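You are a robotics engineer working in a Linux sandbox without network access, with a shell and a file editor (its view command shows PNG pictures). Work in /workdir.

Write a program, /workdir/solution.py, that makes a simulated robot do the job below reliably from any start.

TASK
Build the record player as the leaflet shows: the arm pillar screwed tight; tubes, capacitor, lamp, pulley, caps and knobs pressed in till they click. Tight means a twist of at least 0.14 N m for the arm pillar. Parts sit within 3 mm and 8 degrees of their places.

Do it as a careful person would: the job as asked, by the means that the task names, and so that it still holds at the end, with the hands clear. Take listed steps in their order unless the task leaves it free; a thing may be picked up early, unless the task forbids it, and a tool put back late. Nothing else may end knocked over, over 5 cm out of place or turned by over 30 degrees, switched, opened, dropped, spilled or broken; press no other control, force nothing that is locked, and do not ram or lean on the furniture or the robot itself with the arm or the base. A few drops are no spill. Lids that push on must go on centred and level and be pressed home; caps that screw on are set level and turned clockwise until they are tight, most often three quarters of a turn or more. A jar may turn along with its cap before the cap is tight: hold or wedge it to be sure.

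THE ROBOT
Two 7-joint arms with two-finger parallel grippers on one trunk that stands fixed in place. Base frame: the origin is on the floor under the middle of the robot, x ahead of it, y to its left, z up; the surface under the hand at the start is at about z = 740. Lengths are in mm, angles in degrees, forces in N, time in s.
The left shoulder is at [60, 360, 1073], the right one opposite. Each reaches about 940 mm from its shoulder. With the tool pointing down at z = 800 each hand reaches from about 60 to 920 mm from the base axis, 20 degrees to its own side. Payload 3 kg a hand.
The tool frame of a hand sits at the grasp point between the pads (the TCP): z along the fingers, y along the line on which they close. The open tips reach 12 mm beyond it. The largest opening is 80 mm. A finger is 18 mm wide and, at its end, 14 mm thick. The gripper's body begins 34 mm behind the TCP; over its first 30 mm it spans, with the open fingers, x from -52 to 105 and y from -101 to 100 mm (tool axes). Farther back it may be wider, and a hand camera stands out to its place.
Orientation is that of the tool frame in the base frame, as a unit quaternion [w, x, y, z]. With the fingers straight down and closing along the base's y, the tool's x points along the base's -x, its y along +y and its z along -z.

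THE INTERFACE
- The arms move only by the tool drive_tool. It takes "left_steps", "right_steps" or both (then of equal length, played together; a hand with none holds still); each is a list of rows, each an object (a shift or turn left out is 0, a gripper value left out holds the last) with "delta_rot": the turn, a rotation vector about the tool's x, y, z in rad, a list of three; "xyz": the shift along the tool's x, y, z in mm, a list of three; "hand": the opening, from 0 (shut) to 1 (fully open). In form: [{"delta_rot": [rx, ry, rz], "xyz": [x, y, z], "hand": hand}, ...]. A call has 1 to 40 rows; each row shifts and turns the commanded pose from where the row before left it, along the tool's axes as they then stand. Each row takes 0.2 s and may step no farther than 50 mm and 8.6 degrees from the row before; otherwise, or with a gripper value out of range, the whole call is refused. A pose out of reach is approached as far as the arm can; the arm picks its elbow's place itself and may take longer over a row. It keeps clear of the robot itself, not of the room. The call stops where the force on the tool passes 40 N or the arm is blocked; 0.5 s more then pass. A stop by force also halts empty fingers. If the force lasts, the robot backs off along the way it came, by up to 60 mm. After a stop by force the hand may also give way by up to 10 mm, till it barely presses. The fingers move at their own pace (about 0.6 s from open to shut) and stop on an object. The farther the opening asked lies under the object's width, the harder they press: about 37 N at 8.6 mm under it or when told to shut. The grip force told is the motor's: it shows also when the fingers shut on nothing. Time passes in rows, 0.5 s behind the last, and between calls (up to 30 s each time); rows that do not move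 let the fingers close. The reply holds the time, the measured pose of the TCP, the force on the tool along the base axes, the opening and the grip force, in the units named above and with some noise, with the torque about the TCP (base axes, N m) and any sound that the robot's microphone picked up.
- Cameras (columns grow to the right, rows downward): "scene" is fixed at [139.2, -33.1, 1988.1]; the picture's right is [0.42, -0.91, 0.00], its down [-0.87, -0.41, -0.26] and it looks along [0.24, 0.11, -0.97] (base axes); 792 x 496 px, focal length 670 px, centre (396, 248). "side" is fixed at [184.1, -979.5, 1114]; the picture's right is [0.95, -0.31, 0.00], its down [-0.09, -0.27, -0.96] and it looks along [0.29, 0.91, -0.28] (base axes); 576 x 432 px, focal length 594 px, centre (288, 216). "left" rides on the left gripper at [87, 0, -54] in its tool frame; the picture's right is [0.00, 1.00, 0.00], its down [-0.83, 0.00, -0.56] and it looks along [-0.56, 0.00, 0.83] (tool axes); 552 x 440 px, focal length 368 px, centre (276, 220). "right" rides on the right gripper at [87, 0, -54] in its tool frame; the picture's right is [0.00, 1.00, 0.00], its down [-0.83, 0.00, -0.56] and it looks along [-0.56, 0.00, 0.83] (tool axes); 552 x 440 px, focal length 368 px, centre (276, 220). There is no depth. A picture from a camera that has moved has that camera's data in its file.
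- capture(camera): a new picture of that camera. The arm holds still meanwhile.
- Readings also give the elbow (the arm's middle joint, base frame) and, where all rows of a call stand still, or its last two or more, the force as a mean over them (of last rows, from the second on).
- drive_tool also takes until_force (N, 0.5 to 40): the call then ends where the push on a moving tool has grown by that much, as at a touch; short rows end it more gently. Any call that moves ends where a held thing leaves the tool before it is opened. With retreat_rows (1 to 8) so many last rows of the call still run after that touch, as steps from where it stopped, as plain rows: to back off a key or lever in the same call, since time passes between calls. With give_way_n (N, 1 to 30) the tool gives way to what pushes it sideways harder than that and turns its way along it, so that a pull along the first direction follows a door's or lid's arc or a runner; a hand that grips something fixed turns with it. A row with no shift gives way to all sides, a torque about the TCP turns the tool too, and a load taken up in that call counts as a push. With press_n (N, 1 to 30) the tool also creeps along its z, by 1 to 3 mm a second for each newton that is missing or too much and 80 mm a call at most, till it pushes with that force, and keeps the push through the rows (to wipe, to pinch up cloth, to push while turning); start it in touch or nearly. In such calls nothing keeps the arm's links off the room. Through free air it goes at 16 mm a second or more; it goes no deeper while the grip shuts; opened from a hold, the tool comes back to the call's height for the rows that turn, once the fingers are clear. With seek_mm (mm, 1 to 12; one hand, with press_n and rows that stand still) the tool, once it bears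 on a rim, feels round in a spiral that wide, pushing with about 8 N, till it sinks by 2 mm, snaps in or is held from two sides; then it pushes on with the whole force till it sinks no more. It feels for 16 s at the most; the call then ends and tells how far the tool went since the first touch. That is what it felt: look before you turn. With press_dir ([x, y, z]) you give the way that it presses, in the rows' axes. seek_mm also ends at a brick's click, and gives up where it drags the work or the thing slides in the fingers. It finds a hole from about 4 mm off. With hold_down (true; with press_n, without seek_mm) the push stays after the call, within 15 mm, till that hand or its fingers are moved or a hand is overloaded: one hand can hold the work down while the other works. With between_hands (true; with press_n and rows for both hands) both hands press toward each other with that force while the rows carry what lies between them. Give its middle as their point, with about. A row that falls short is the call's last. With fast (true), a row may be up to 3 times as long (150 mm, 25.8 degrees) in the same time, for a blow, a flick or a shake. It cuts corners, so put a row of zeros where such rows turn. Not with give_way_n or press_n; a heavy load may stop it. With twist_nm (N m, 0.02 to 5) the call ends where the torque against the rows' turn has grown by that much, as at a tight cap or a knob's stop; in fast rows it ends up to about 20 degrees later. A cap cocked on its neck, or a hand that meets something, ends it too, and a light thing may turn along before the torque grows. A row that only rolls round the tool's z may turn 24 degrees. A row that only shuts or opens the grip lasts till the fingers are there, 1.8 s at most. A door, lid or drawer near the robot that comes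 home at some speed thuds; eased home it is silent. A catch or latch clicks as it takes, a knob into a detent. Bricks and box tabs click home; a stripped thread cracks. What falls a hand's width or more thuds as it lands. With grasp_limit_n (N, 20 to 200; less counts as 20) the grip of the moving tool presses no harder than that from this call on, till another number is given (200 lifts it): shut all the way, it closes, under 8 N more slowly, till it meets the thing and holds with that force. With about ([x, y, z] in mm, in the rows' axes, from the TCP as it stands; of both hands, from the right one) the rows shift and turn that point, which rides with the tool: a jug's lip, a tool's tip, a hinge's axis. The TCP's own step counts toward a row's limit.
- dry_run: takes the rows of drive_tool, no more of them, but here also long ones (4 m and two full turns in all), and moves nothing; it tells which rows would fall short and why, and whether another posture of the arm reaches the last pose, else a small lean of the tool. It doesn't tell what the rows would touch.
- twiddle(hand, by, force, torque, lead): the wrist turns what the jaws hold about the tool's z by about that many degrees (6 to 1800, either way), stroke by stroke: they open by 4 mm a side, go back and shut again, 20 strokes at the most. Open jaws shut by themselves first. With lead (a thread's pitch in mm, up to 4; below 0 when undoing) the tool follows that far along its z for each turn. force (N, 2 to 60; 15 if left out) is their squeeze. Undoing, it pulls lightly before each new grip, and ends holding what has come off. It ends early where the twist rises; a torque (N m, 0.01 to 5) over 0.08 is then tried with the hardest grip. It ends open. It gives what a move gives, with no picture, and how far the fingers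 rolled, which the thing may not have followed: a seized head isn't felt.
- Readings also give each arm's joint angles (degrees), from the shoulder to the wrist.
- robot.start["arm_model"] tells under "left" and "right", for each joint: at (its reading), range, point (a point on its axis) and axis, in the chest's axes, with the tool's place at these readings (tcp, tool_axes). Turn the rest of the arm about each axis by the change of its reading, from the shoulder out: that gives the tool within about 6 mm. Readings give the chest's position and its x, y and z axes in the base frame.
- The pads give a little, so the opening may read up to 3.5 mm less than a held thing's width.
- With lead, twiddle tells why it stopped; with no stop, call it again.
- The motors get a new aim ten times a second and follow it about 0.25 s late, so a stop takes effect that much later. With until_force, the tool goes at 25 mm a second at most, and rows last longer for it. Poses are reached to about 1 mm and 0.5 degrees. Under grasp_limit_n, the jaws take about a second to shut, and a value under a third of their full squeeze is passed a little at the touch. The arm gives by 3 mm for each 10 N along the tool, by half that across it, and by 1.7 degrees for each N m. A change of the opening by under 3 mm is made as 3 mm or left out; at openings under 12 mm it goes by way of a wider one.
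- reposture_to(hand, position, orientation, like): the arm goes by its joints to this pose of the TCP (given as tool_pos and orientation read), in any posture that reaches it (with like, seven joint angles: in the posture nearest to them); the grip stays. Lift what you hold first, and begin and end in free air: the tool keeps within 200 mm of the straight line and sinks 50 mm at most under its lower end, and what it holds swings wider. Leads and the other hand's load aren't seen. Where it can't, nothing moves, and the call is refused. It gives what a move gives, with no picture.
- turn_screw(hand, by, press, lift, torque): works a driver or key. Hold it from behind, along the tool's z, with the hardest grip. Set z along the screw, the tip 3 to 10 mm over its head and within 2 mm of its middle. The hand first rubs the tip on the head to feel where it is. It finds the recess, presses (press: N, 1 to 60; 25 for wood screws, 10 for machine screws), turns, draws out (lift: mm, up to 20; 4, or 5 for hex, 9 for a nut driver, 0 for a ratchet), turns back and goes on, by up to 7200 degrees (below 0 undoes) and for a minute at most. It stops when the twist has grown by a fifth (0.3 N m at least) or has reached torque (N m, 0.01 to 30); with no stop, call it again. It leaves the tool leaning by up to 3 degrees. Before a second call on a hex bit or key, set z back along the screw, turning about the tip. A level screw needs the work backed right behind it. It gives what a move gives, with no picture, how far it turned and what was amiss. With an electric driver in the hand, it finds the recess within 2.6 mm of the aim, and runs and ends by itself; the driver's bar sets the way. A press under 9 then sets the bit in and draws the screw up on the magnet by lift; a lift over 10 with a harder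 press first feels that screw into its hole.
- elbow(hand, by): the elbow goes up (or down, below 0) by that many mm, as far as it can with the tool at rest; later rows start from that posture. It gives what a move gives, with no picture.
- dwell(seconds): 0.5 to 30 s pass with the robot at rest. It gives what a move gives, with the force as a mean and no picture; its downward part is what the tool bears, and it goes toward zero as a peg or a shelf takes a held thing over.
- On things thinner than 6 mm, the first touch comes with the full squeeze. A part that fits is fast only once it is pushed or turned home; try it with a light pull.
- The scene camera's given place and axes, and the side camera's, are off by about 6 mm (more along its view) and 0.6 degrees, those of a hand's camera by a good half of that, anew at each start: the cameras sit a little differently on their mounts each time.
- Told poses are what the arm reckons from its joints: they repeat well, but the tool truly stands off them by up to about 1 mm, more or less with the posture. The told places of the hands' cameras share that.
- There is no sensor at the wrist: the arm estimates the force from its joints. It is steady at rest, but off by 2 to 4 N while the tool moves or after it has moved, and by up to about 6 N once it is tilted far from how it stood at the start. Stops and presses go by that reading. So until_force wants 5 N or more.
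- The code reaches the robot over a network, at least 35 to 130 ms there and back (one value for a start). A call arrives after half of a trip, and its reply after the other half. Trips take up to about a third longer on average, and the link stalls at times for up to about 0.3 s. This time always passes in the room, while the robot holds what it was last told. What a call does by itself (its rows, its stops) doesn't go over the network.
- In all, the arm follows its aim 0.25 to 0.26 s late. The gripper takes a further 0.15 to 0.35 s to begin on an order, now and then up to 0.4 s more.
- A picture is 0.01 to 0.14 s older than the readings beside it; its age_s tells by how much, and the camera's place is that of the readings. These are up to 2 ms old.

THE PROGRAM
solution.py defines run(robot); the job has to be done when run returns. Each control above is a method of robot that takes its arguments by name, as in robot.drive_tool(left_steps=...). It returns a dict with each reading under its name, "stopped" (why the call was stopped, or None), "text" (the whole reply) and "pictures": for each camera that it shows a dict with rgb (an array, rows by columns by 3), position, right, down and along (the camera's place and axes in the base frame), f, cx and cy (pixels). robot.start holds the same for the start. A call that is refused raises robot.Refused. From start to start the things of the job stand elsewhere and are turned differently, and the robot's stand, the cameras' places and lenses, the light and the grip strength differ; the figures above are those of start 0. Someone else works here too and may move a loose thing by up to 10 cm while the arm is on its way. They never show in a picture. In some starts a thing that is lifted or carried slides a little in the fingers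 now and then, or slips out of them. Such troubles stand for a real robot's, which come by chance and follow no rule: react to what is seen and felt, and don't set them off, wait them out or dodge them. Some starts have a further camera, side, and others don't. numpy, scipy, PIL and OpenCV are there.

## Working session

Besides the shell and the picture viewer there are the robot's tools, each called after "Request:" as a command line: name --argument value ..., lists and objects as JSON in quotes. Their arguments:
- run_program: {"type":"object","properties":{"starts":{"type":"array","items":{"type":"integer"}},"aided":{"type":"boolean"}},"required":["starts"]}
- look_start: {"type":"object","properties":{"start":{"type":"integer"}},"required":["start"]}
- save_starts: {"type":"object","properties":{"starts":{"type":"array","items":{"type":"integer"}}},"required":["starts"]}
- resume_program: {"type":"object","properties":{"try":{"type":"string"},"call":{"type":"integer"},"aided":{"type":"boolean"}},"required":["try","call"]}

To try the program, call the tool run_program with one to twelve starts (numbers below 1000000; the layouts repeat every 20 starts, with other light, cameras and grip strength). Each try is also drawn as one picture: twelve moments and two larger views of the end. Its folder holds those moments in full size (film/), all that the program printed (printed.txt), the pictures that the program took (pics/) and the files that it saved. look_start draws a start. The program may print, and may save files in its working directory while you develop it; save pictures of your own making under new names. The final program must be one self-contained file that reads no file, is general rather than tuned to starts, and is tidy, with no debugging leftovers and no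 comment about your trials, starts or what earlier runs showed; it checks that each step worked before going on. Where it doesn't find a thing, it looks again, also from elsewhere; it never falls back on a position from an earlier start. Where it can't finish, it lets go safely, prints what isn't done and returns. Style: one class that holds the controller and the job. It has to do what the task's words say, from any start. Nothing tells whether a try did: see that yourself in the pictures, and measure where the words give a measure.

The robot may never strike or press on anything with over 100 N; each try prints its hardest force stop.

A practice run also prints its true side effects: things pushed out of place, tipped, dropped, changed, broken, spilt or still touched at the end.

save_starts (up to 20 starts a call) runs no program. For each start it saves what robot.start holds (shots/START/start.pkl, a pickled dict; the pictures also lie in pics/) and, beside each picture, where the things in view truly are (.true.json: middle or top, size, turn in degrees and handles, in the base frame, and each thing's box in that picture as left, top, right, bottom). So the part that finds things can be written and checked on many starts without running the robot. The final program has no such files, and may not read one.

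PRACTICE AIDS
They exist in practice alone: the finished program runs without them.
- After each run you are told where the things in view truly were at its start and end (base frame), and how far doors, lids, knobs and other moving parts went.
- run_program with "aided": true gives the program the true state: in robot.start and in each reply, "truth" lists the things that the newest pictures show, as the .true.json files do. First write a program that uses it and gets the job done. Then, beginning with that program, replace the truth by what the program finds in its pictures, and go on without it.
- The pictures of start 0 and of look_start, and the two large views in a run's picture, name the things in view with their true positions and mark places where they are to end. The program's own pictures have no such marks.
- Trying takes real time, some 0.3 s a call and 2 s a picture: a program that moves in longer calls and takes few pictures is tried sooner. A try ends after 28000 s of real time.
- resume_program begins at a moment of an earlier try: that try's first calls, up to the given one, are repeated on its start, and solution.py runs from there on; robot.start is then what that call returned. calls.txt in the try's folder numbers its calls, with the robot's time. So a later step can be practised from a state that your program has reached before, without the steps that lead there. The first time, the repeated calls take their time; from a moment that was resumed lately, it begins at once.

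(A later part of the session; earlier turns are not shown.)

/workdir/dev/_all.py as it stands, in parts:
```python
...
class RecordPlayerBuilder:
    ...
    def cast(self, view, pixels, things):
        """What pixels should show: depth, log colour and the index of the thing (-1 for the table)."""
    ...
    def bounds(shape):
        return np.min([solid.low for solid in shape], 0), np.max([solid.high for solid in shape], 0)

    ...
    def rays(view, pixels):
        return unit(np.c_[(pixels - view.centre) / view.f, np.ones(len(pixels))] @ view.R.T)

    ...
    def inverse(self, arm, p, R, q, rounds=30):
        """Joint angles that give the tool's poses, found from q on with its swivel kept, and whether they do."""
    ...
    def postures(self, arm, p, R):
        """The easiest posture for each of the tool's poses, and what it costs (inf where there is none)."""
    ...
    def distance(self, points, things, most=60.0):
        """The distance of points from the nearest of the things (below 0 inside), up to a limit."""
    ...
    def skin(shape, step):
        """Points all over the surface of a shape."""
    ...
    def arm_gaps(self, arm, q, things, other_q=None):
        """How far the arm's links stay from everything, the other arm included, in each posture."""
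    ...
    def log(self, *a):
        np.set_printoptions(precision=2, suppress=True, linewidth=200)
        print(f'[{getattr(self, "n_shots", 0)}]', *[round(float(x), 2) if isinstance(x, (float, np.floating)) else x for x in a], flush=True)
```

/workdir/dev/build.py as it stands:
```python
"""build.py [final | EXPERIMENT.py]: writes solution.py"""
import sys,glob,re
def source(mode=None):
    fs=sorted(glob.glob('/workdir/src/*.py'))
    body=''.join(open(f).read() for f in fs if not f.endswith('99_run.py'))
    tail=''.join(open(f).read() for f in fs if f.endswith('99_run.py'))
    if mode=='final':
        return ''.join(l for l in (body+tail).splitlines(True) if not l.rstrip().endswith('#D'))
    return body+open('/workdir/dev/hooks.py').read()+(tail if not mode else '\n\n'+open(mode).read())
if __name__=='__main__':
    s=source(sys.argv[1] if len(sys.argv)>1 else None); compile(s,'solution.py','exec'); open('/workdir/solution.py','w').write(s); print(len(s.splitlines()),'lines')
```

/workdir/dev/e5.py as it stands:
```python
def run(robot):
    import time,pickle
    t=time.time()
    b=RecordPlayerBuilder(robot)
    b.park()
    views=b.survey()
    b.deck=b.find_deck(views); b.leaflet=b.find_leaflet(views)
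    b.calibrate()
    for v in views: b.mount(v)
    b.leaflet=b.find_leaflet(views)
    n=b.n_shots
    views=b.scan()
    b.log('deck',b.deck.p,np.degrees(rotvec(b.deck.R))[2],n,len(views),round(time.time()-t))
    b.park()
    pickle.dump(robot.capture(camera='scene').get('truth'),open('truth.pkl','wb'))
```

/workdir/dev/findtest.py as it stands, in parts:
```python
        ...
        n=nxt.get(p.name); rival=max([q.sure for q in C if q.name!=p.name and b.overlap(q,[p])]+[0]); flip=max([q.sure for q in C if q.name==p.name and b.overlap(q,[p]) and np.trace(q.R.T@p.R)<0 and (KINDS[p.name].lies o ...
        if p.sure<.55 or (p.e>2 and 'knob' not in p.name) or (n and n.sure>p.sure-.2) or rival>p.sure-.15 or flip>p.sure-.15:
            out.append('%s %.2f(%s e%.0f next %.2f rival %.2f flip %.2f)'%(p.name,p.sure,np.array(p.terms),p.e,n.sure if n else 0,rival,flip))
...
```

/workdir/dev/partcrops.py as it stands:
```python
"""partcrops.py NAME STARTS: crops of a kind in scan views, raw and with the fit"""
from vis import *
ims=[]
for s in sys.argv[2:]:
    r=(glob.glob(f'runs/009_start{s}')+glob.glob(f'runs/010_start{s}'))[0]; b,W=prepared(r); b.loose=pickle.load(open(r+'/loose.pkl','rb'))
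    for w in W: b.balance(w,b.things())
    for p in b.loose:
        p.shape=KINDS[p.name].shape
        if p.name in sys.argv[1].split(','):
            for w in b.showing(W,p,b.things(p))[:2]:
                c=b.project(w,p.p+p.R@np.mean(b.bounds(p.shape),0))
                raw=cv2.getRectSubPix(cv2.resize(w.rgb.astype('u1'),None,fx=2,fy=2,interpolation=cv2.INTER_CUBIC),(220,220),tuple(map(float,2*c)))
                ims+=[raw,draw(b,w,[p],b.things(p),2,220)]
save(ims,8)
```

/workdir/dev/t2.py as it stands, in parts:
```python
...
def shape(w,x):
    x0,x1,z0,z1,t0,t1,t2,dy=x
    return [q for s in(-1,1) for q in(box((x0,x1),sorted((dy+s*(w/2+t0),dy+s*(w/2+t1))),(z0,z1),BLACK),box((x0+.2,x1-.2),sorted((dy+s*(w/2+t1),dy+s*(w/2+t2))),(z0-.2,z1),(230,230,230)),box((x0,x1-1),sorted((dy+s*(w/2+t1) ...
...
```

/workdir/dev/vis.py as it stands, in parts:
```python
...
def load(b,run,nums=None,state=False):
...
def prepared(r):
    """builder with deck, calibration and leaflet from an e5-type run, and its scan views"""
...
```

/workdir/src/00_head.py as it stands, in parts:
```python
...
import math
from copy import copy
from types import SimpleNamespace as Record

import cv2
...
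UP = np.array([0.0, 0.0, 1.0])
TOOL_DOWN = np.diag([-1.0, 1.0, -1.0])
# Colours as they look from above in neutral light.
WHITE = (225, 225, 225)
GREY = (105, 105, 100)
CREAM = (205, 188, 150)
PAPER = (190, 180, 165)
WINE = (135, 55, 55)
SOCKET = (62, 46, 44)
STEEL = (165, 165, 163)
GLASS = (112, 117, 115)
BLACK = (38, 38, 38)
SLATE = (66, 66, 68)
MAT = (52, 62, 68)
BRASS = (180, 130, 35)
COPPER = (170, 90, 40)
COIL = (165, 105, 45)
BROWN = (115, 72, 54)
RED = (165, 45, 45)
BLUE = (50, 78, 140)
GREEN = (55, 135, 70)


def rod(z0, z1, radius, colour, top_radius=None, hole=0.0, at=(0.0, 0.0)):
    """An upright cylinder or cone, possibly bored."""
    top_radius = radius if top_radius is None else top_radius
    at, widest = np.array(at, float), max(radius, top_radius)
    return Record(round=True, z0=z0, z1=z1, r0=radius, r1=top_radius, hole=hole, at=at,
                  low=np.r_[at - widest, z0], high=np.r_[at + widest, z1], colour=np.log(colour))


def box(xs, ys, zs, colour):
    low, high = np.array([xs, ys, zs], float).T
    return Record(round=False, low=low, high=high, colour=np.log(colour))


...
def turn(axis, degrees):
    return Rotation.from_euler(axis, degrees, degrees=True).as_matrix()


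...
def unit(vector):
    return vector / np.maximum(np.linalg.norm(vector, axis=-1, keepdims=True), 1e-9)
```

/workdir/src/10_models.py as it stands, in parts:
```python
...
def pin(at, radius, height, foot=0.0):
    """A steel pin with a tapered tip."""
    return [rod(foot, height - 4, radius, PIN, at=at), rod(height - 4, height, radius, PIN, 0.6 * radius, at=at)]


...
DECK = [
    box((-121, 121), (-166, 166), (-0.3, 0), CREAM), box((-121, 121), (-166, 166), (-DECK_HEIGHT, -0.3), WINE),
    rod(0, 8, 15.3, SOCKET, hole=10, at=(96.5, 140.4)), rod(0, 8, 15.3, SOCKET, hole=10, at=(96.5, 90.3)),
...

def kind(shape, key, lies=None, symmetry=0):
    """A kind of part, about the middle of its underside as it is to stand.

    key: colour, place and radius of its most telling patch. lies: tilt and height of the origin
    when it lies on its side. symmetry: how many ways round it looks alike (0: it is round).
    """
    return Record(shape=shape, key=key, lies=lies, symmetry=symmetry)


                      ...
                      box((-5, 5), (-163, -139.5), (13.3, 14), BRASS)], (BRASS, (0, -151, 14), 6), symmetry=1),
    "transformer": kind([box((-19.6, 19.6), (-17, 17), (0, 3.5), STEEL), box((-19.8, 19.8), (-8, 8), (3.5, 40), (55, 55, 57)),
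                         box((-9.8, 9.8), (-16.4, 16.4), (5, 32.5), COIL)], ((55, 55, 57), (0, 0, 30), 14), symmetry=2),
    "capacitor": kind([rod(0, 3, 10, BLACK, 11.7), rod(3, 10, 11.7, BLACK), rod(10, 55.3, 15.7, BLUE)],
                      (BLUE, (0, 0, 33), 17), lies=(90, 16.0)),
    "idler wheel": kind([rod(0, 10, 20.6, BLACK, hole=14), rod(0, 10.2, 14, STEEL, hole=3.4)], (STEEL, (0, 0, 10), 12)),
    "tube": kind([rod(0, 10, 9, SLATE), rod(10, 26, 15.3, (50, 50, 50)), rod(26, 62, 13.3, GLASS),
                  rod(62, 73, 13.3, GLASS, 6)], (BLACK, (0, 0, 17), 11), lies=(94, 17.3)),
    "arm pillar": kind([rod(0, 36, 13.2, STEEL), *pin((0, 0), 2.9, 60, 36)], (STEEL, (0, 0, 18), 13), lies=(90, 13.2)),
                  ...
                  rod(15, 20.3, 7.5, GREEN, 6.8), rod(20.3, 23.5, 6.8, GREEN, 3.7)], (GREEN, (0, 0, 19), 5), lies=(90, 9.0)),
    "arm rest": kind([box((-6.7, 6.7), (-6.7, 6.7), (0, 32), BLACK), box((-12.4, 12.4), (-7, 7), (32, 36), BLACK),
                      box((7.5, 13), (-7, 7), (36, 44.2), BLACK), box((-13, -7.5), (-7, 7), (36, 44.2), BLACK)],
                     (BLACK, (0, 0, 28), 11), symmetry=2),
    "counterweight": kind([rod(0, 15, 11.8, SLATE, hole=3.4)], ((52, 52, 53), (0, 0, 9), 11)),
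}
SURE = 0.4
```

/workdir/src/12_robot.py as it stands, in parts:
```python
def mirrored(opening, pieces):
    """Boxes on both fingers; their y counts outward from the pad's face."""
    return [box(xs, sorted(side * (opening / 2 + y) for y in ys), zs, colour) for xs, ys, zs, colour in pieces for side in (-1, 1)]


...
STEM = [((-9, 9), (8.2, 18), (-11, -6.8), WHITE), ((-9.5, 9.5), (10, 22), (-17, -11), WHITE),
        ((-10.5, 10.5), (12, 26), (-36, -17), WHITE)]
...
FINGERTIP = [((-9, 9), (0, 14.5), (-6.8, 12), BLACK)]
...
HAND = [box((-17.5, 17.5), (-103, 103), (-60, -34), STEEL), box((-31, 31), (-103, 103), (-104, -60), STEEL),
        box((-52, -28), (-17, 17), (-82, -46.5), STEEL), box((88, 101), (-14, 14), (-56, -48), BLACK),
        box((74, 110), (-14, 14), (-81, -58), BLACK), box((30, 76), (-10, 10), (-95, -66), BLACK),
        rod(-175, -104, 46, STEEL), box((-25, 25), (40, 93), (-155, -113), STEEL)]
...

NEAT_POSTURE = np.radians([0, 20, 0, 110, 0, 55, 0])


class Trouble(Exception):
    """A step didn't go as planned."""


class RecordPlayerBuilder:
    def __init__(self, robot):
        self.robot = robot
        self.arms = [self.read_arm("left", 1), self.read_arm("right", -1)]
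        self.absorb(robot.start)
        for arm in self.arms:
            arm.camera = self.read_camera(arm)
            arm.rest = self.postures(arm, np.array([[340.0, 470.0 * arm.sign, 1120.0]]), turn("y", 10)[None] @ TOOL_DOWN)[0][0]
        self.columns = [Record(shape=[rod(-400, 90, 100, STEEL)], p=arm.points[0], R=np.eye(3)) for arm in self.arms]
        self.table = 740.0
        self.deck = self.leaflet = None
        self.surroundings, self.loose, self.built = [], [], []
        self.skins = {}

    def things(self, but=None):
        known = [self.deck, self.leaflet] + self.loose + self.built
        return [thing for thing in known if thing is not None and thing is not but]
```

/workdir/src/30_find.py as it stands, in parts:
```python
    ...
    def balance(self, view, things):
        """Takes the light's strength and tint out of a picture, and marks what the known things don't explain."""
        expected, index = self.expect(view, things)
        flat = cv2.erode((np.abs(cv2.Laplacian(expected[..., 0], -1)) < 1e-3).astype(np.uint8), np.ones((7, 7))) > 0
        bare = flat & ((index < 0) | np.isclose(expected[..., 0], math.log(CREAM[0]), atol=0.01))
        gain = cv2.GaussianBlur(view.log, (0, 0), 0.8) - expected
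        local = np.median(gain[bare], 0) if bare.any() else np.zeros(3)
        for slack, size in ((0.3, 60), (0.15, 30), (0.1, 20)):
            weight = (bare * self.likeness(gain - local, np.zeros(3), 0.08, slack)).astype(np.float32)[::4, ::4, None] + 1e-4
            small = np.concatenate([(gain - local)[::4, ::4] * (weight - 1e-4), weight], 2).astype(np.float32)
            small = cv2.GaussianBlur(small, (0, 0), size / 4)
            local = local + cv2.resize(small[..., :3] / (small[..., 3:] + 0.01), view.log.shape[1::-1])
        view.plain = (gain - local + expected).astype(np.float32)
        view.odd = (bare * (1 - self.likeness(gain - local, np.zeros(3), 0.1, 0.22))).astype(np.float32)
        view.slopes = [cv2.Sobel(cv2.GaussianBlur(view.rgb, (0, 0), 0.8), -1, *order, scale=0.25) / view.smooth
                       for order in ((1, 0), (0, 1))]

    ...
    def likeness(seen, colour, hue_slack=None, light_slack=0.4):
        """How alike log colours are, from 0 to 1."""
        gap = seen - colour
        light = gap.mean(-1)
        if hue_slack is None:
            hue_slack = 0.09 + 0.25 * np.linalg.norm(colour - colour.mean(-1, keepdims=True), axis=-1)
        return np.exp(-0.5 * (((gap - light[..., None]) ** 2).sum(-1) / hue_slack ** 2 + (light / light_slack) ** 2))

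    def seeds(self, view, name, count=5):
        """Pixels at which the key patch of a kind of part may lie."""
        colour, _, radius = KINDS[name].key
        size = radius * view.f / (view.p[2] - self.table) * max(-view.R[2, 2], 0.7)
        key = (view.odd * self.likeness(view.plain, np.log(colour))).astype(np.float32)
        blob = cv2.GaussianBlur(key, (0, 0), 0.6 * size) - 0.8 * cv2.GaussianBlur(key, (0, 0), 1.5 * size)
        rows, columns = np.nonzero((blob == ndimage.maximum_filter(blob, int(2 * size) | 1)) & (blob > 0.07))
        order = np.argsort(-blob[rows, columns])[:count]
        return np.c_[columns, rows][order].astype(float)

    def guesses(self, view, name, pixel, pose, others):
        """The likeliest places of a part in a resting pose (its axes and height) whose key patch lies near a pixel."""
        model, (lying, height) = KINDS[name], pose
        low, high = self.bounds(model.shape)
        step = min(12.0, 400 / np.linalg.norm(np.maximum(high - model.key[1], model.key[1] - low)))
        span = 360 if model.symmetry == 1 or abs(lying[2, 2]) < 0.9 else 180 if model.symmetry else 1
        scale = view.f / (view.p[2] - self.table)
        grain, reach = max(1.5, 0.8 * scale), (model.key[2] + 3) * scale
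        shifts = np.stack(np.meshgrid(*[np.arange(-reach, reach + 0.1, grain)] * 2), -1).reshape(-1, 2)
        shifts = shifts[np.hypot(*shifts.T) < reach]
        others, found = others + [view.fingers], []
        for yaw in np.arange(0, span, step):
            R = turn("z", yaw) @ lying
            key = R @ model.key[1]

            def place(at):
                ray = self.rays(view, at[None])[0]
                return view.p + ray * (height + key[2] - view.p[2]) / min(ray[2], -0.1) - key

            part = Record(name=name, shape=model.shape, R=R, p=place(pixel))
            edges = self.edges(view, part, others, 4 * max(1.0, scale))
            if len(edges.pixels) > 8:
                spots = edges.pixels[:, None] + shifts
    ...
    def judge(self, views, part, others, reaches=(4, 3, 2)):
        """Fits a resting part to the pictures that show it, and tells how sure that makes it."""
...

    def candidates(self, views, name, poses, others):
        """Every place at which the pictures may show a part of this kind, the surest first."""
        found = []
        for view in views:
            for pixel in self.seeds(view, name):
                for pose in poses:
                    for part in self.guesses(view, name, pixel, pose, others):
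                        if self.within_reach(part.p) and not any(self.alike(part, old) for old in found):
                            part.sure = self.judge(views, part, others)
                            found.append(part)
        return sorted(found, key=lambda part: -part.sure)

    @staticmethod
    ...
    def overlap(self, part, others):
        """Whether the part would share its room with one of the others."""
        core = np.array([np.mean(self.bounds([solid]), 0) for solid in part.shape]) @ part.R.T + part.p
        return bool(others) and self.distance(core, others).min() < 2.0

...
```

```bash
cd /workdir && python - <<'E'
p='src/00_head.py'; s=open(p).read()
a=s.index("WHITE ="); b=s.index("\n\ndef rod")
s=s[:a]+'''WHITE = (225, 225, 225)
GREY = (105, 105, 100)
BEIGE = (205, 188, 150)
CREAM = (191, 184, 155)
PAPER = (190, 180, 165)
WINE = (135, 55, 55)
SOCKET = (62, 46, 44)
STEEL = (150, 152, 148)
GLASS = (106, 110, 106)
BLACK = (42, 42, 41)
COAL = (54, 54, 54)
SLATE = (66, 67, 69)
MAT = (53, 60, 63)
BRASS = (152, 122, 48)
COPPER = (135, 88, 52)
COIL = (138, 103, 52)
BROWN = (98, 71, 56)
RED = (152, 57, 56)
BLUE = (66, 92, 145)
GREEN = (66, 128, 78)
'''+s[b:]
open(p,'w').write(s)
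p='src/10_models.py'; s=open(p).read()
s=s.replace("(-0.3, 0), CREAM)","(-0.3, 0), BEIGE)").replace("(55, 55, 57)","SLATE").replace("rod(0, 10, 9, SLATE), rod(10, 26, 15.3, (50, 50, 50))","rod(0, 10, 9, GREY), rod(10, 26, 15.3, COAL)")
s=s.replace("(BLACK, (0, 0, 17), 11), lies=(94","(COAL, (0, 0, 18), 11), lies=(94").replace("((52, 52, 53), (0, 0, 9), 11)","(COAL, (0, 0, 9), 11)")
s=s.replace("rod(0, 3, 10, BLACK, 11.7), rod(3, 10, 11.7, BLACK), rod(10, 55.3, 15.7, BLUE)","rod(0, 3, 10, COAL, 11.7), rod(3, 10, 11.7, COAL), rod(10, 55.3, 15.7, BLUE)")
a=s.index('    "arm rest"'); b=s.index('    "counterweight"')
s=s[:a]+s[a:b].replace("BLACK","COAL")+s[b:]
open(p,'w').write(s)
p='src/30_find.py'; s=open(p).read()
s=s.replace("math.log(CREAM[0])","math.log(BEIGE[0])")
s=s.replace('''    def candidates(self''','''    def polish(self, views, part, others):
        """Tries poses near that of a resting part, and the part turned end for end; gives the surest."""
        middle, aside = np.mean(self.bounds(part.shape), 0), unit(np.cross(UP, part.R[:, 2] + 0.1 * part.R[:, 1]))
        nudges = [(0, 0, 0), (0, 3, 0), (0, -3, 0), (0, 0, 3), (0, 0, -3)]
        if abs(part.R[2, 2]) < 0.9:
            nudges += [(5, 2, 0), (-5, 2, 0), (5, -2, 0), (-5, -2, 0), (180, 0, 0), (180, 0, 7), (180, 0, -7)]
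        tries = []
        for yaw, sideways, lengthways in nudges:
            new = copy(part)
            new.R = turn("z", yaw) @ part.R
            new.p = part.p + ((part.R - new.R) @ middle) * [1, 1, 0] + sideways * aside + lengthways * np.cross(aside, UP)
            new.sure = self.judge(views, new, others, (4, 3, 2, 2))
            tries.append(new)
        return max(tries, key=lambda new: new.sure)

    def candidates(self''')
s=s.replace('''        return sorted(found, key=lambda part: -part.sure)
''','''        best = []
        for part in sorted(found, key=lambda part: -part.sure):
            if len(best) < 4 and part.sure > SURE / 2 and not self.overlap(part, best):
                best.append(self.polish(views, part, others))
        return sorted(best, key=lambda part: -part.sure)
''')
open(p,'w').write(s)
E
sed -i 's/if p.sure<.55 or/if p.sure<.5 or/' dev/findtest.py
(python dev/findtest.py 0 1 2 3 4 > /tmp/a.txt &  python dev/findtest.py 5 6 7 8 9 > /tmp/b.txt; wait); cat /tmp/a.txt /tmp/b.txt
```

```text
0 105 s [] 
   arm pillar 0.67([0.79 0.88 0.8  2.  ] e0 next 0.48 rival 0.39 flip 0.00)
   arm rest 0.56([0.69 0.72 0.9  2.  ] e0 next 0.38 rival 0.39 flip 0.00)
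1 105 s [] 
   bearing 0.51([0.68 0.82 0.68 1.  ] e1 next 0.00 rival 0.43 flip 0.00)
2 101 s [] 
   
3 103 s [] 
   arm pillar 0.47([0.54 0.88 0.87 3.  ] e1 next 0.24 rival 0.29 flip 0.00)
4 106 s [] 
   
5 103 s [] 
   arm pillar 0.58([0.69 0.88 0.81 2.  ] e1 next 0.40 rival 0.34 flip 0.00)
6 102 s [] 
   tube 0.51([0.61 0.81 0.88 3.  ] e1 next 0.00 rival 0.38 flip 0.00)
   capacitor 0.46([0.55 0.83 0.82 2.  ] e1 next 0.00 rival 0.00 flip 0.00)
   counterweight 0.43([0.52 0.95 0.72 1.  ] e1 next 0.00 rival 0.38 flip 0.00)
7 105 s [] 
   arm pillar 0.57([0.64 0.88 0.88 3.  ] e1 next 0.41 rival 0.33 flip 0.00)
   tube 0.40([0.47 0.79 0.92 1.  ] e401 next 0.36 rival 0.00 flip 0.00)
8 113 s [] 
   arm pillar 0.56([0.66 0.88 0.83 3.  ] e24 next 0.35 rival 0.37 flip 0.00)
   speed knob 0.54([0.77 0.9  0.53 2.  ] e-1 next 0.34 rival 0.00 flip 0.00)
   tube 0.50([0.58 0.85 0.89 3.  ] e1 next 0.00 rival 0.34 flip 0.00)
   tube 0.40([0.6  0.79 0.57 2.  ] e2 next 0.00 rival 0.30 flip 0.00)
9 109 s [] 
   speed knob 0.57([0.69 0.86 0.8  3.  ] e-1 next 0.41 rival 0.00 flip 0.00)
   bearing 0.49([0.71 0.63 0.76 4.  ] e0 next 0.00 rival 0.27 flip 0.00)
   capacitor 0.49([0.6  0.8  0.84 3.  ] e0 next 0.00 rival 0.00 flip 0.00)
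   counterweight 0.46([0.6  0.83 0.7  2.  ] e1 next 0.26 rival 0.23 flip 0.00)
```

```bash
cd /workdir && python dev/partcrops.py "arm pillar,tube,speed knob" 7 8
```

```text
(no output)
```

View /workdir/view/a.png

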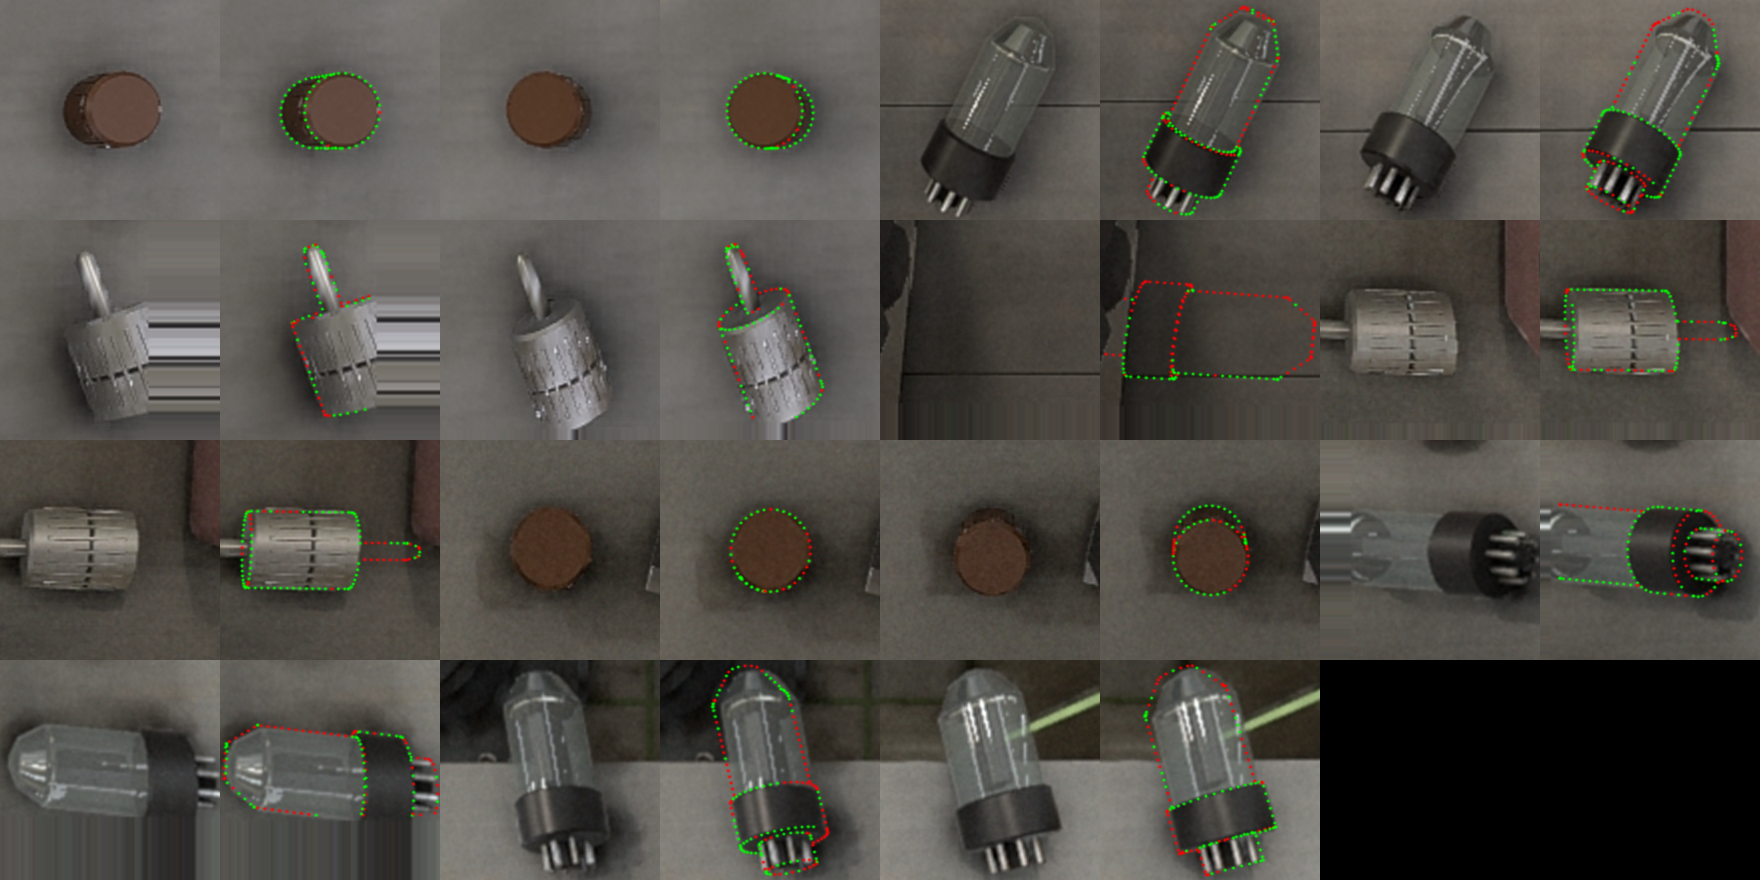

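```bash
cd /workdir && python - <<'E'
p='src/10_models.py'; s=open(p).read()
s=s[:s.index("def kind(")]+'''def grip(width, z0, z1, at=(0.0, 0.0), yaws=(0,), cost=0.0):
    """An upright stretch of a part that the pads can hold, and the headings from which they can."""
    return [Record(width=width, z0=z0, z1=z1, at=np.r_[at, 0.0], yaw=yaw, cost=cost) for yaw in yaws]


def kind(shape, keys, grips=None, lies=None, symmetry=0):
    """A kind of part, about the middle of its underside as it is to stand.

    keys: colour, place and radius of its most telling patches. lies: tilt and height of the origin
    if it comes lying on its side. symmetry: how many ways round it looks alike (0: it is round).
    """
    grips = grips or grip(2 * shape[0].r0, shape[0].z0, shape[0].z1)
    return Record(shape=shape, keys=keys, grips=grips, lies=lies, symmetry=symmetry)


KINDS = {
    "platter": kind([rod(0, 17.2, 87.2, STEEL), rod(17.2, 17.4, 85.5, MAT), rod(17.2, 38, 18.9, STEEL, hole=4.5),
                     *[rod(17.4, 17.5, 30.2 + 9.6 * k, STEEL, hole=27.8 + 9.6 * k) for k in range(6)]],
                    [(STEEL, (0, 0, 34), 18)], grip(37.8, 18, 38)),
    "tone arm": kind([box((-6, 6), (-130, -10), (0, 10.5), CREAM), rod(0, 11, 12, CREAM, hole=3.5),
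                      box((-6, 6), (10, 49), (0, 6.5), CREAM), *pin((0, 40), 3, 26, 6.5),
                      box((-10.8, 10.8), (-168, -131), (0, 13.3), CREAM), box((-5, 5), (-163, -139.5), (13.3, 14), BRASS)],
                     [(BRASS, (0, -151, 14), 6)],
                     grip(12, 0, 10.5, (0, -30), (90, 270)) + grip(6, 8, 22, (0, 40), (0, 180), SHAKY), symmetry=1),
    "transformer": kind([box((-19.6, 19.6), (-17, 17), (0, 3.5), STEEL), box((-19.8, 19.8), (-8, 8), (3.5, 40), SLATE),
                         box((-9.8, 9.8), (-16.4, 16.4), (5, 32.5), COIL)], [(SLATE, (0, 0, 30), 14)],
                        grip(39.6, 6, 40, yaws=[90]) + grip(32.8, 8, 30, cost=0.5), symmetry=2),
    "capacitor": kind([rod(0, 3, 10, COAL, 11.7), rod(3, 10, 11.7, COAL), rod(10, 55.3, 15.7, BLUE)],
                      [(BLUE, (0, 0, 33), 17)], grip(31.4, 12, 54), (90, 16.0)),
    "idler wheel": kind([rod(0, 10, 20.6, BLACK, hole=14), rod(0, 10.2, 14, STEEL, hole=3.4)], [(STEEL, (0, 0, 10), 12)]),
    "tube": kind([rod(0, 10, 9, GREY), rod(10, 26, 15.3, COAL), rod(26, 62, 13.3, GLASS), rod(62, 73, 13.3, GLASS, 6)],
                 [(COAL, (0, 0, 18), 11), (GLASS, (0, 0, 50), 14)], grip(26.6, 26, 62) + grip(30.6, 10, 26), (94, 17.3)),
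    "arm pillar": kind([rod(0, 36, 13.2, STEEL), *pin((0, 0), 2.9, 60, 36)], [(STEEL, (0, 0, 18), 13)], lies=(90, 13.2)),
    "spindle cap": kind([rod(0, 14.5, 16.1, RED)], [(RED, (0, 0, 10), 15)]),
    "speed knob": kind([rod(0, 17, 13.4, BROWN)], [(BROWN, (0, 0, 12), 13)]),
    "control knob": kind([rod(0, 17.2, 11.5, CREAM)], [(CREAM, (0, 0, 15), 11)]),
    "bearing": kind([rod(0, 20.7, 11, COPPER, hole=4.6)], [(COPPER, (0, 0, 14), 11)]),
    "pivot cap": kind([rod(0, 15.8, 10.8, BRASS)], [(BRASS, (0, 0, 11), 11)]),
    "pulley": kind([rod(0, 17, 7.9, BRASS)], [(BRASS, (0, 0, 11), 8)]),
    "lamp": kind([rod(0, 2.5, 4.6, STEEL, 6.3), rod(2.5, 6.8, 6.3, STEEL), rod(6.8, 15, 8.8, STEEL),
                  rod(15, 20.3, 7.5, GREEN, 6.8), rod(20.3, 23.5, 6.8, GREEN, 3.7)],
                 [(GREEN, (0, 0, 19), 5)], grip(17.6, 6.8, 15), (90, 9.0)),
    "arm rest": kind([box((-6.7, 6.7), (-6.7, 6.7), (0, 32), COAL), box((-12.4, 12.4), (-7, 7), (32, 36), COAL),
                      box((7.5, 13), (-7, 7), (36, 44.2), COAL), box((-13, -7.5), (-7, 7), (36, 44.2), COAL)],
                     [(COAL, (0, 0, 28), 11)], grip(14, 12, 36) + grip(26, 33, 44, yaws=[90], cost=0.5), symmetry=2),
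    "counterweight": kind([rod(0, 15, 11.8, SLATE, hole=3.4)], [(COAL, (0, 0, 9), 11)]),
}


def step(name, place, entry, yaw=0.0, clicks=False, on="chassis"):
    """Where a part ends on the thing that carries it, and the height at which it first meets its pin or socket."""
    return Record(name=name, place=np.array(place, float), lead=entry - place[2], yaw=yaw, clicks=clicks, on=on)


# The leaflet's steps, in their order.
STEPS = [
    step("bearing", (-23.9, 68, 0), 57.5), step("pulley", (-3.05, 28.3, 0), 15, clicks=True),
    step("idler wheel", (-23.9, 7.5, 3.6), 20.3),
    step("platter", (-23.9, 68, 5), 57.5),
    step("spindle cap", (-23.9, 68, 45), 57.5, clicks=True),
    step("capacitor", (96.5, 36.1, 0), 7, clicks=True), step("tube", (96.5, 90.3, 0), 8, clicks=True),
    step("tube", (96.5, 140.4, 0), 8, clicks=True),
    step("lamp", (36.2, -60.1, 0), 6, clicks=True), step("transformer", (92.2, -28, 0), 6.4, 90),
    step("speed knob", (-10, -60.1, 0), 14.5, clicks=True), step("control knob", (-56, -60.1, 0), 14.5, clicks=True),
    step("control knob", (-100.1, -60.1, 0), 14.5, clicks=True),
    step("arm pillar", (62.6, -121.9, 0), 14.3), step("arm rest", (-50, -122.1, 0), 10, 90),
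    step("tone arm", (62.6, -121.9, 36), 60, -90),
    step("counterweight", (0, 40, 6.5), 26, on="tone arm"), step("pivot cap", (62.6, -121.9, 47), 60, clicks=True)]

SURE = 0.4
'''
s=s.replace('''def grip(width''','''SHAKY = 6.0


def grip(width''')
open(p,'w').write(s)

p='src/30_find.py'; s=open(p).read()
s=s.replace('''    def seeds(self, view, name, count=5):
        """Pixels at which the key patch of a kind of part may lie."""
        colour, _, radius = KINDS[name].key
''','''    def seeds(self, view, key, count=4):
        """Pixels at which a part's key patch may lie."""
        colour, _, radius = key
''')
s=s.replace('''        key = (view.odd * self.likeness(view.plain, np.log(colour))).astype(np.float32)
        blob = cv2.GaussianBlur(key, (0, 0), 0.6 * size) - 0.8 * cv2.GaussianBlur(key, (0, 0), 1.5 * size)''','''        like = (view.odd * self.likeness(view.plain, np.log(colour))).astype(np.float32)
        blob = cv2.GaussianBlur(like, (0, 0), 0.6 * size) - 0.8 * cv2.GaussianBlur(like, (0, 0), 1.5 * size)''')
s=s.replace("def guesses(self, view, name, pixel, pose, others):","def guesses(self, view, name, key, pixel, pose, others):")
s=s.replace("np.maximum(high - model.key[1], model.key[1] - low)","np.maximum(high - key[1], key[1] - low)").replace("(model.key[2] + 3)","(key[2] + 3)")
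s=s.replace("            key = R @ model.key[1]\n","            patch = R @ key[1]\n").replace("(height + key[2] - view.p[2]) / min(ray[2], -0.1) - key","(height + patch[2] - view.p[2]) / min(ray[2], -0.1) - patch")
s=s.replace('''            for pixel in self.seeds(view, name):
                for pose in poses:
                    for part in self.guesses(view, name, pixel, pose, others):
''','''            for key, pixel in [(key, pixel) for key in KINDS[name].keys for pixel in self.seeds(view, key)]:
                for pose in poses:
                    for part in self.guesses(view, name, key, pixel, pose, others):
''')
s=s.replace("middle, aside = np.mean(self.bounds(part.shape), 0), unit(","middle, aside = KINDS[part.name].keys[0][1], unit(")
s=s.replace("(180, 0, 0), (180, 0, 7), (180, 0, -7)]","(180, 0, 0), (180, 0, 4), (180, 0, -4)]")
s=s.replace('''        view.odd = (bare * (1 - self.likeness(gain - local, np.zeros(3), 0.1, 0.22))).astype(np.float32)
''','''        light = view.log.mean(2)
        glints = cv2.GaussianBlur(np.clip(light - cv2.medianBlur(light, 5) - 0.08, 0, 0.2), (0, 0), 3) / 0.012
        view.odd = (bare * np.clip(1 - self.likeness(gain - local, np.zeros(3), 0.1, 0.22) + glints, 0, 1)).astype(np.float32)
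''')
open(p,'w').write(s)
E
cat > src/50_plan.py <<'E'

    # ------------------------------------------------------------------ choosing grasps

    def holds(self, name):
        """All the ways to hold a kind of part, in groups of one orientation: the tool's poses in its frame."""
        model, groups = KINDS[name], []
        body = Record(shape=HAND, p=np.zeros(3), R=np.eye(3))
        surface = self.skin(model.shape, 3.0)
        for grip in model.grips:
            fingers = Record(shape=mirrored(grip.width, FINGERTIP + STEM), p=np.zeros(3), R=np.eye(3))
            line = grip.at + np.outer(np.arange(grip.z0 + 0.25, grip.z1, 0.5), UP)
            heights = np.arange(grip.z0, grip.z1 + 8, 1.0 if grip.z1 - grip.z0 < 22 else 2.5)
            shifts = np.stack(np.meshgrid([0.0, -2.5, 2.5, -5.0, 5.0], 0.0, heights), -1).reshape(-1, 3)
            places = grip.at + shifts @ turn("z", grip.yaw).T
            near = surface[np.linalg.norm(surface[:, :2] - grip.at[:2], axis=1) < 70]
            for pitch in range(-90, 91, 5) if not model.symmetry else range(-30, 56, 5):
                R = turn("z", grip.yaw) @ turn("y", pitch) @ TOOL_DOWN
                local = (line - places[:, None]) @ R
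                touch = (np.abs(local[..., 0]) < 8) & (local[..., 2] > -6) & (local[..., 2] < 10)
                length = touch.sum(1) / 2
                middle = (local * touch[..., None]).sum(1) / np.maximum(touch.sum(1), 1)[:, None]
                cost = grip.cost + 6 * np.exp(-(length - 4) / 2.5) + ((middle - [0, 0, 2]) ** 2).sum(1) / 40
                cost += np.abs(shifts[:, 0]) / 10 + places[:, 2] / 60 + abs(pitch - 4) / 30
                good = np.flatnonzero(length >= 5)
                own = (near - places[good, None]) @ R
                good = good[(self.distance(own, [body], 5.0).min(1) > 4) & (self.distance(own, [fingers], 1.0).min(1) > -0.7)]
                if len(good):
                    groups.append(Record(R=R, p=places[good], cost=cost[good], width=grip.width, pitch=pitch))
        return groups

    @staticmethod
    def ways(part):
        """The orientations that leave a resting part as it is and let the jaws close level."""
        symmetry = KINDS[part.name].symmetry
        if symmetry or abs(part.R[2, 2]) > 0.9:
            return part.R @ turn("z", np.arange(0, 360, 360 / symmetry if symmetry else 10.0)[:, None])
        level = unit(np.cross(UP, part.R[:, 2]))
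        return np.column_stack([np.cross(level, part.R[:, 2]), level, part.R[:, 2]]) @ turn("z", [[0], [180]])

    def relief(self, middle, things, half=260):
        """The height of everything round a point, a cell to the mm, widened by each of the margins."""
        eye = Record(p=np.r_[middle[:2], 1e5], R=np.diag([1.0, -1.0, -1.0]), f=1e5 - self.table, centre=np.full(2, half))
        pixels = np.stack(np.meshgrid(*[np.arange(2 * half + 1.0)] * 2), -1).reshape(-1, 2)
        depth = self.cast(eye, pixels, things)[0]
        heights = (eye.p[2] + depth * self.rays(eye, pixels)[:, 2]).reshape(2 * half + 1, -1).astype(np.float32)
        widened = {margin: cv2.dilate(heights, cv2.getStructuringElement(cv2.MORPH_ELLIPSE, (2 * margin + 1,) * 2))
                   for margin in (1, 2, 4, 7, 12)}
        return Record(middle=middle, half=half, heights=widened, top=heights.max())

    @staticmethod
    def headroom(relief, margin, points):
        """How far the lowest of each set of points stays above the widened relief."""
        column = np.clip(points[..., 0] - relief.middle[0] + relief.half + 0.5, 0, 2 * relief.half).astype(int)
        row = np.clip(relief.middle[1] - points[..., 1] + relief.half + 0.5, 0, 2 * relief.half).astype(int)
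        return (points[..., 2] - relief.heights[margin][row, column]).min(-1)

    def crowding(self, relief, p, R, opening):
        """What it costs to bring the hand straight down to each of these places (inf where it would touch)."""
        cost = np.zeros(len(p))
        groups = [(self.hand_skin[::15], [(2, 3.0, np.inf)]),
                  (self.skin(mirrored(opening, FINGERTIP + STEM), 4.5), [(1, 0.7, np.inf), (2, 1.2, 1.0), (4, 1.2, 0.7), (7, 1.2, 0.3)]),
                  (self.hand_skin, [(2, 3.0, np.inf), (4, 4.5, 1.5), (7, 7.0, 0.8), (12, 12.0, 0.4)])]
        for points, levels in groups:
            points = points @ R.T
            points = points[points[:, 2] < relief.top + 12 - p[:, 2].min()]
            left = np.flatnonzero(np.isfinite(cost))
            if len(points) and len(left):
                placed = (p[left, None] + points).astype(np.float32)
                for margin, room, price in levels:
                    cost[left[self.headroom(relief, margin, placed) < room]] += price
        return cost

    def stations(self, part, relief, hold, gap, look):
        """For each way round of a resting part and each place of a hold: the cost of having the hand there."""
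        costs = []
        for R in self.ways(part):
            p, tool = part.p + hold.p @ R.T, R @ hold.R
            cost = np.full(len(p), np.inf)
            if tool[2, 2] < -0.1 and abs(tool[2, 1]) < 0.2:
                cost = self.crowding(relief, p, tool, hold.width + 2 * gap)
                eye = p + tool @ self.arms[0].camera.p + NEAR * UP
                sight = eye[:, None] + np.linspace(0, 0.85, 25)[:, None] * (p - eye)[:, None]
                cost += look * (self.headroom(relief, 2, sight) < 5)
            costs.append(cost)
        return np.array(costs)

    def plan(self, part, goal, worst=np.inf):
        """The cheapest way to take a part with one hand and set it in the goal's pose, or None."""
        others = self.things(but=part)
        ends = [(part, self.relief(part.p, others), PICK_GAP, 2.0), (goal, self.relief(goal.p, others), RELEASE_GAP, 0.0)]
        best = None
        for hold in self.holds(part.name) if part.name not in self.known_holds else self.known_holds[part.name]:
            hold, costs = copy(hold), []
            for thing, relief, gap, look in ends:
                floor = hold.cost + sum(cost.min(0) for cost in costs)
                hopeful = floor < worst
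                hold.p, hold.cost, costs = hold.p[hopeful], hold.cost[hopeful], [cost[:, hopeful] for cost in costs]
                if hopeful.any():
                    costs.append(self.stations(thing, relief, hold, gap, look))
            if len(hold.p) and (hold.cost + costs[0].min(0) + costs[1].min(0)).min() < worst:
                for arm in self.arms:
                    found = self.best_postures(arm, hold, [part, goal], costs, others)
                    if found and found.cost < worst:
                        best, worst = found, found.cost
        return best

    def best_postures(self, arm, hold, things, costs, others):
        """Adds the arm's part to the costs of a hold's stations, and picks the cheapest pair of them."""
        place, chosen = np.argmin(hold.cost + costs[0].min(0) + costs[1].min(0)), []
        for thing, cost in zip(things, costs):
            ways = self.ways(thing)
            free = np.flatnonzero(np.isfinite(cost).any(1))
            p, R = thing.p + ways[free] @ hold.p[place], ways[free] @ hold.R
            q, strain = self.postures(arm, p, R)
            above, reached = self.inverse(arm, p + HOVER * UP, R, q, 10)
            gaps = np.minimum(self.arm_gaps(arm, q, others), self.arm_gaps(arm, above, others))
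            strain += self.strain(arm, above) / 2 + np.where(reached & (gaps > 8), 2 * np.exp(-np.abs(gaps) / 15), np.inf)
            total = cost[free] + strain[:, None]
            chosen.append((total.min(0), ways[free][total.argmin(0)], above[total.argmin(0)]))
        total = hold.cost + chosen[0][0] + chosen[1][0]
        place = total.argmin()
        if not np.isfinite(total[place]):
            return None
        return Record(arm=arm, cost=total[place], p=hold.p[place], R=hold.R, width=hold.width, pitch=hold.pitch,
                      ways=[end[1][place] for end in chosen], hovers=[end[2][place] for end in chosen])

    def seat(self, step):
        """The pose in which a step's part is to end."""
        base = next(thing for thing in [self.deck] + self.built if thing.name == step.on)
        return Record(name=step.name, shape=KINDS[step.name].shape, p=base.p + base.R @ step.place,
                      R=base.R @ turn("z", step.yaw), base=base, step=step)
E
python - <<'E'
p='/workdir/src/50_plan.py'; s=open(p).read()
s=s.replace("        for hold in self.holds(part.name) if part.name not in self.known_holds else self.known_holds[part.name]:\n","        for hold in self.holds(part.name):\n")
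s=s.replace('''    def holds(self, name):
''','''    @cache
    def holds(self, name):
''').replace("        return groups\n","        return sorted(groups, key=lambda group: group.cost.min())\n")
open(p,'w').write(s)
p='/workdir/src/00_head.py'; s=open(p).read()
s=s.replace("from copy import copy\n","from copy import copy\nfrom functools import cache\n")
open(p,'w').write(s)
p='/workdir/src/12_robot.py'; s=open(p).read()
s=s.replace("        self.skins = {}\n","        self.hand_skin = self.skin(HAND, 6.0)\n")
s=s.replace("NEAT_POSTURE = np.radians([0, 20, 0, 110, 0, 55, 0])\n","""NEAT_POSTURE = np.radians([0, 20, 0, 110, 0, 55, 0])

# How high the hand waits above a grasp for its first and second look, and the room beside each pad.
HOVER, NEAR = 85.0, 30.0
PICK_GAP, RELEASE_GAP = 6.0, 3.0
""")
open(p,'w').write(s)
E
cat > dev/plantest.py <<'E'
from vis import *
P=pickle.load(open('dev/truths.pkl','rb'))
def world(s):
    r=glob.glob(f'runs/0[01][90]_start{s}')[0]; b,W=prepared(r); b.loose=pickle.load(open(r+'/loose.pkl','rb'))
    for p in b.loose: p.shape=KINDS[p.name].shape
    return b
if __name__=='__main__':
  for s in sys.argv[1:]:
    b=world(s); out=[]; t0=time.time()
    for st in STEPS:
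        part=[p for p in b.loose if p.name==st.name][0]; seat=b.seat(st); t=time.time(); pl=b.plan(part,seat)
        if not pl: out.append(st.name+' NONE')
        elif pl.cost>4 or len(sys.argv)==2: out.append('%s %s %d c%.1f h%.0f e%.0f w%.0f (%.0fs)'%(st.name,pl.arm.side[0],pl.pitch,pl.cost,pl.p[2],pl.p[0],pl.width,time.time()-t))
        b.loose=[p for p in b.loose if p is not part]; b.built.append(seat)
    print(s,round(time.time()-t0),'s:','; '.join(out),flush=True)
E
(python dev/plantest.py 0 > /tmp/a.txt 2>&1 &  python dev/plantest.py 5 > /tmp/b.txt 2>&1; wait); cat /tmp/a.txt /tmp/b.txt
```

```text
0 71 s: bearing l 45 c2.5 h17 e0 w22 (8s); pulley l 30 c3.2 h17 e0 w16 (4s); idler wheel l 25 c6.0 h16 e-2 w41 (4s); platter l 10 c1.1 h33 e0 w38 (25s); spindle cap l 25 c2.6 h16 e0 w32 (3s); capacitor r -50 c3.0 h24 e-2 w31 (2s); tube l -50 c3.8 h41 e-2 w27 (4s); tube NONE; lamp NONE; transformer l 5 c1.9 h23 e0 w33 (2s); speed knob l 25 c2.1 h16 e0 w27 (5s); control knob r 10 c1.9 h15 e0 w23 (3s); control knob l 10 c1.1 h15 e0 w23 (2s); arm pillar r -45 c4.1 h18 e-5 w26 (2s); arm rest r 5 c1.4 h30 e0 w14 (1s); tone arm r 5 c3.5 h14 e0 w12 (2s); counterweight r 5 c1.1 h14 e0 w24 (1s); pivot cap r 10 c1.3 h15 e0 w22 (2s)
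5 69 s: bearing l 45 c2.5 h17 e0 w22 (9s); pulley l 20 c1.7 h16 e0 w16 (3s); idler wheel l 5 c4.5 h14 e-2 w41 (2s); platter l 5 c0.9 h32 e0 w38 (27s); spindle cap r 0 c1.4 h14 e0 w32 (2s); capacitor r -60 c3.8 h22 e-2 w31 (3s); tube l -45 c3.7 h51 e-2 w27 (3s); tube NONE; lamp NONE; transformer r 5 c1.7 h28 e0 w33 (2s); speed knob l 5 c0.7 h14 e0 w27 (2s); control knob r 25 c2.1 h16 e0 w23 (3s); control knob r 5 c0.7 h14 e0 w23 (2s); arm pillar r -45 c3.2 h18 e-5 w26 (2s); arm rest r 10 c2.2 h40 e0 w26 (1s); tone arm r -5 c7.6 h20 e0 w6 (2s); counterweight l 5 c0.9 h14 e0 w24 (2s); pivot cap l 5 c1.0 h14 e0 w22 (2s)
```

```bash
cd /workdir && cat > dev/why.py <<'E'
from plantest import *
b=world(sys.argv[1]); k=int(sys.argv[2])
for st in STEPS[:k]:
    part=[p for p in b.loose if p.name==st.name][0]; b.loose=[p for p in b.loose if p is not part]; b.built.append(b.seat(st))
st=STEPS[k]; part=[p for p in b.loose if p.name==st.name][0]; seat=b.seat(st); O=b.things(part)
print(st.name,(part.p-b.deck.p),part.R[:,2])
r1,r2=b.relief(part.p,O),b.relief(seat.p,O)
for h in sorted(b.holds(st.name),key=lambda h:(h.width,h.pitch)):
    c1=b.stations(part,r1,h,PICK_GAP,2).min(0); C2=b.stations(seat,r2,h,RELEASE_GAP,0); c2=C2.min(0)
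    if np.isfinite(c1.min()) or (np.isfinite(c2.min()) and abs(h.pitch)>25): print(h.width,h.pitch,'pick %.1f place %.1f both %.1f'%(c1.min(),c2.min(),(c1+c2+h.cost).min()),np.isfinite(C2).any(1).sum(),end=' | ')
E
python dev/why.py 0 7; echo; python dev/why.py 0 8
```

```text
tube [-189.48  142.95  -44.7 ] [ 0.56 -0.83 -0.07]
26.6 -80 pick inf place 0.0 both inf 9 | 26.6 -75 pick inf place 0.0 both inf 12 | 26.6 -70 pick inf place 0.0 both inf 17 | 26.6 -65 pick inf place 0.0 both inf 17 | 26.6 -60 pick inf place 0.0 both inf 17 | 26.6 -55 pick inf place 0.0 both inf 18 | 26.6 -50 pick inf place 0.0 both inf 22 | 26.6 -45 pick inf place 0.0 both inf 28 | 26.6 -40 pick inf place 0.0 both inf 30 | 26.6 -35 pick inf place 0.0 both inf 30 | 26.6 -30 pick inf place 0.0 both inf 36 | 26.6 30 pick inf place 0.0 both inf 36 | 26.6 35 pick inf place 0.0 both inf 36 | 26.6 40 pick inf place 0.0 both inf 36 | 26.6 45 pick inf place 0.0 both inf 32 | 26.6 50 pick inf place 0.0 both inf 31 | 26.6 55 pick inf place 0.0 both inf 21 | 26.6 60 pick inf place 0.0 both inf 21 | 26.6 65 pick inf place 0.0 both inf 21 | 26.6 70 pick inf place 0.0 both inf 20 | 26.6 75 pick inf place 0.0 both inf 14 | 26.6 80 pick inf place 0.0 both inf 11 | 30.6 -70 pick inf place 0.4 both inf 6 | 30.6 -65 pick inf place 0.0 both inf 10 | 30.6 -60 pick inf place 0.0 both inf 12 | 30.6 -55 pick inf place 0.0 both inf 12 | 30.6 -50 pick inf place 0.0 both inf 14 | 30.6 50 pick inf place 0.0 both inf 15 | 30.6 55 pick inf place 0.0 both inf 14 | 30.6 60 pick inf place 0.0 both inf 15 | 30.6 65 pick inf place 0.0 both inf 12 | 30.6 70 pick inf place 0.0 both inf 8 | 30.6 75 pick inf place 0.0 both inf 6 | 30.6 80 pick inf place 0.0 both inf 4 | 
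lamp [ -58.51 -221.82  -53.  ] [0.91 0.42 0.  ]
17.6 -40 pick inf place 4.7 both inf 1 | 17.6 -35 pick inf place 2.4 both inf 15 | 17.6 -30 pick inf place 2.4 both inf 4 | 17.6 30 pick inf place 2.0 both inf 6 | 17.6 35 pick inf place 2.0 both inf 26 | 17.6 40 pick inf place 2.0 both inf 19 | 17.6 50 pick inf place 2.4 both inf 11 | 17.6 55 pick inf place 4.7 both inf 4 | 
```

```bash
cd /workdir
sed -i "/self.log('leaflet'/d" src/30_find.py; python dev/build.py dev/e5.py
```

```text
1192 lines
```

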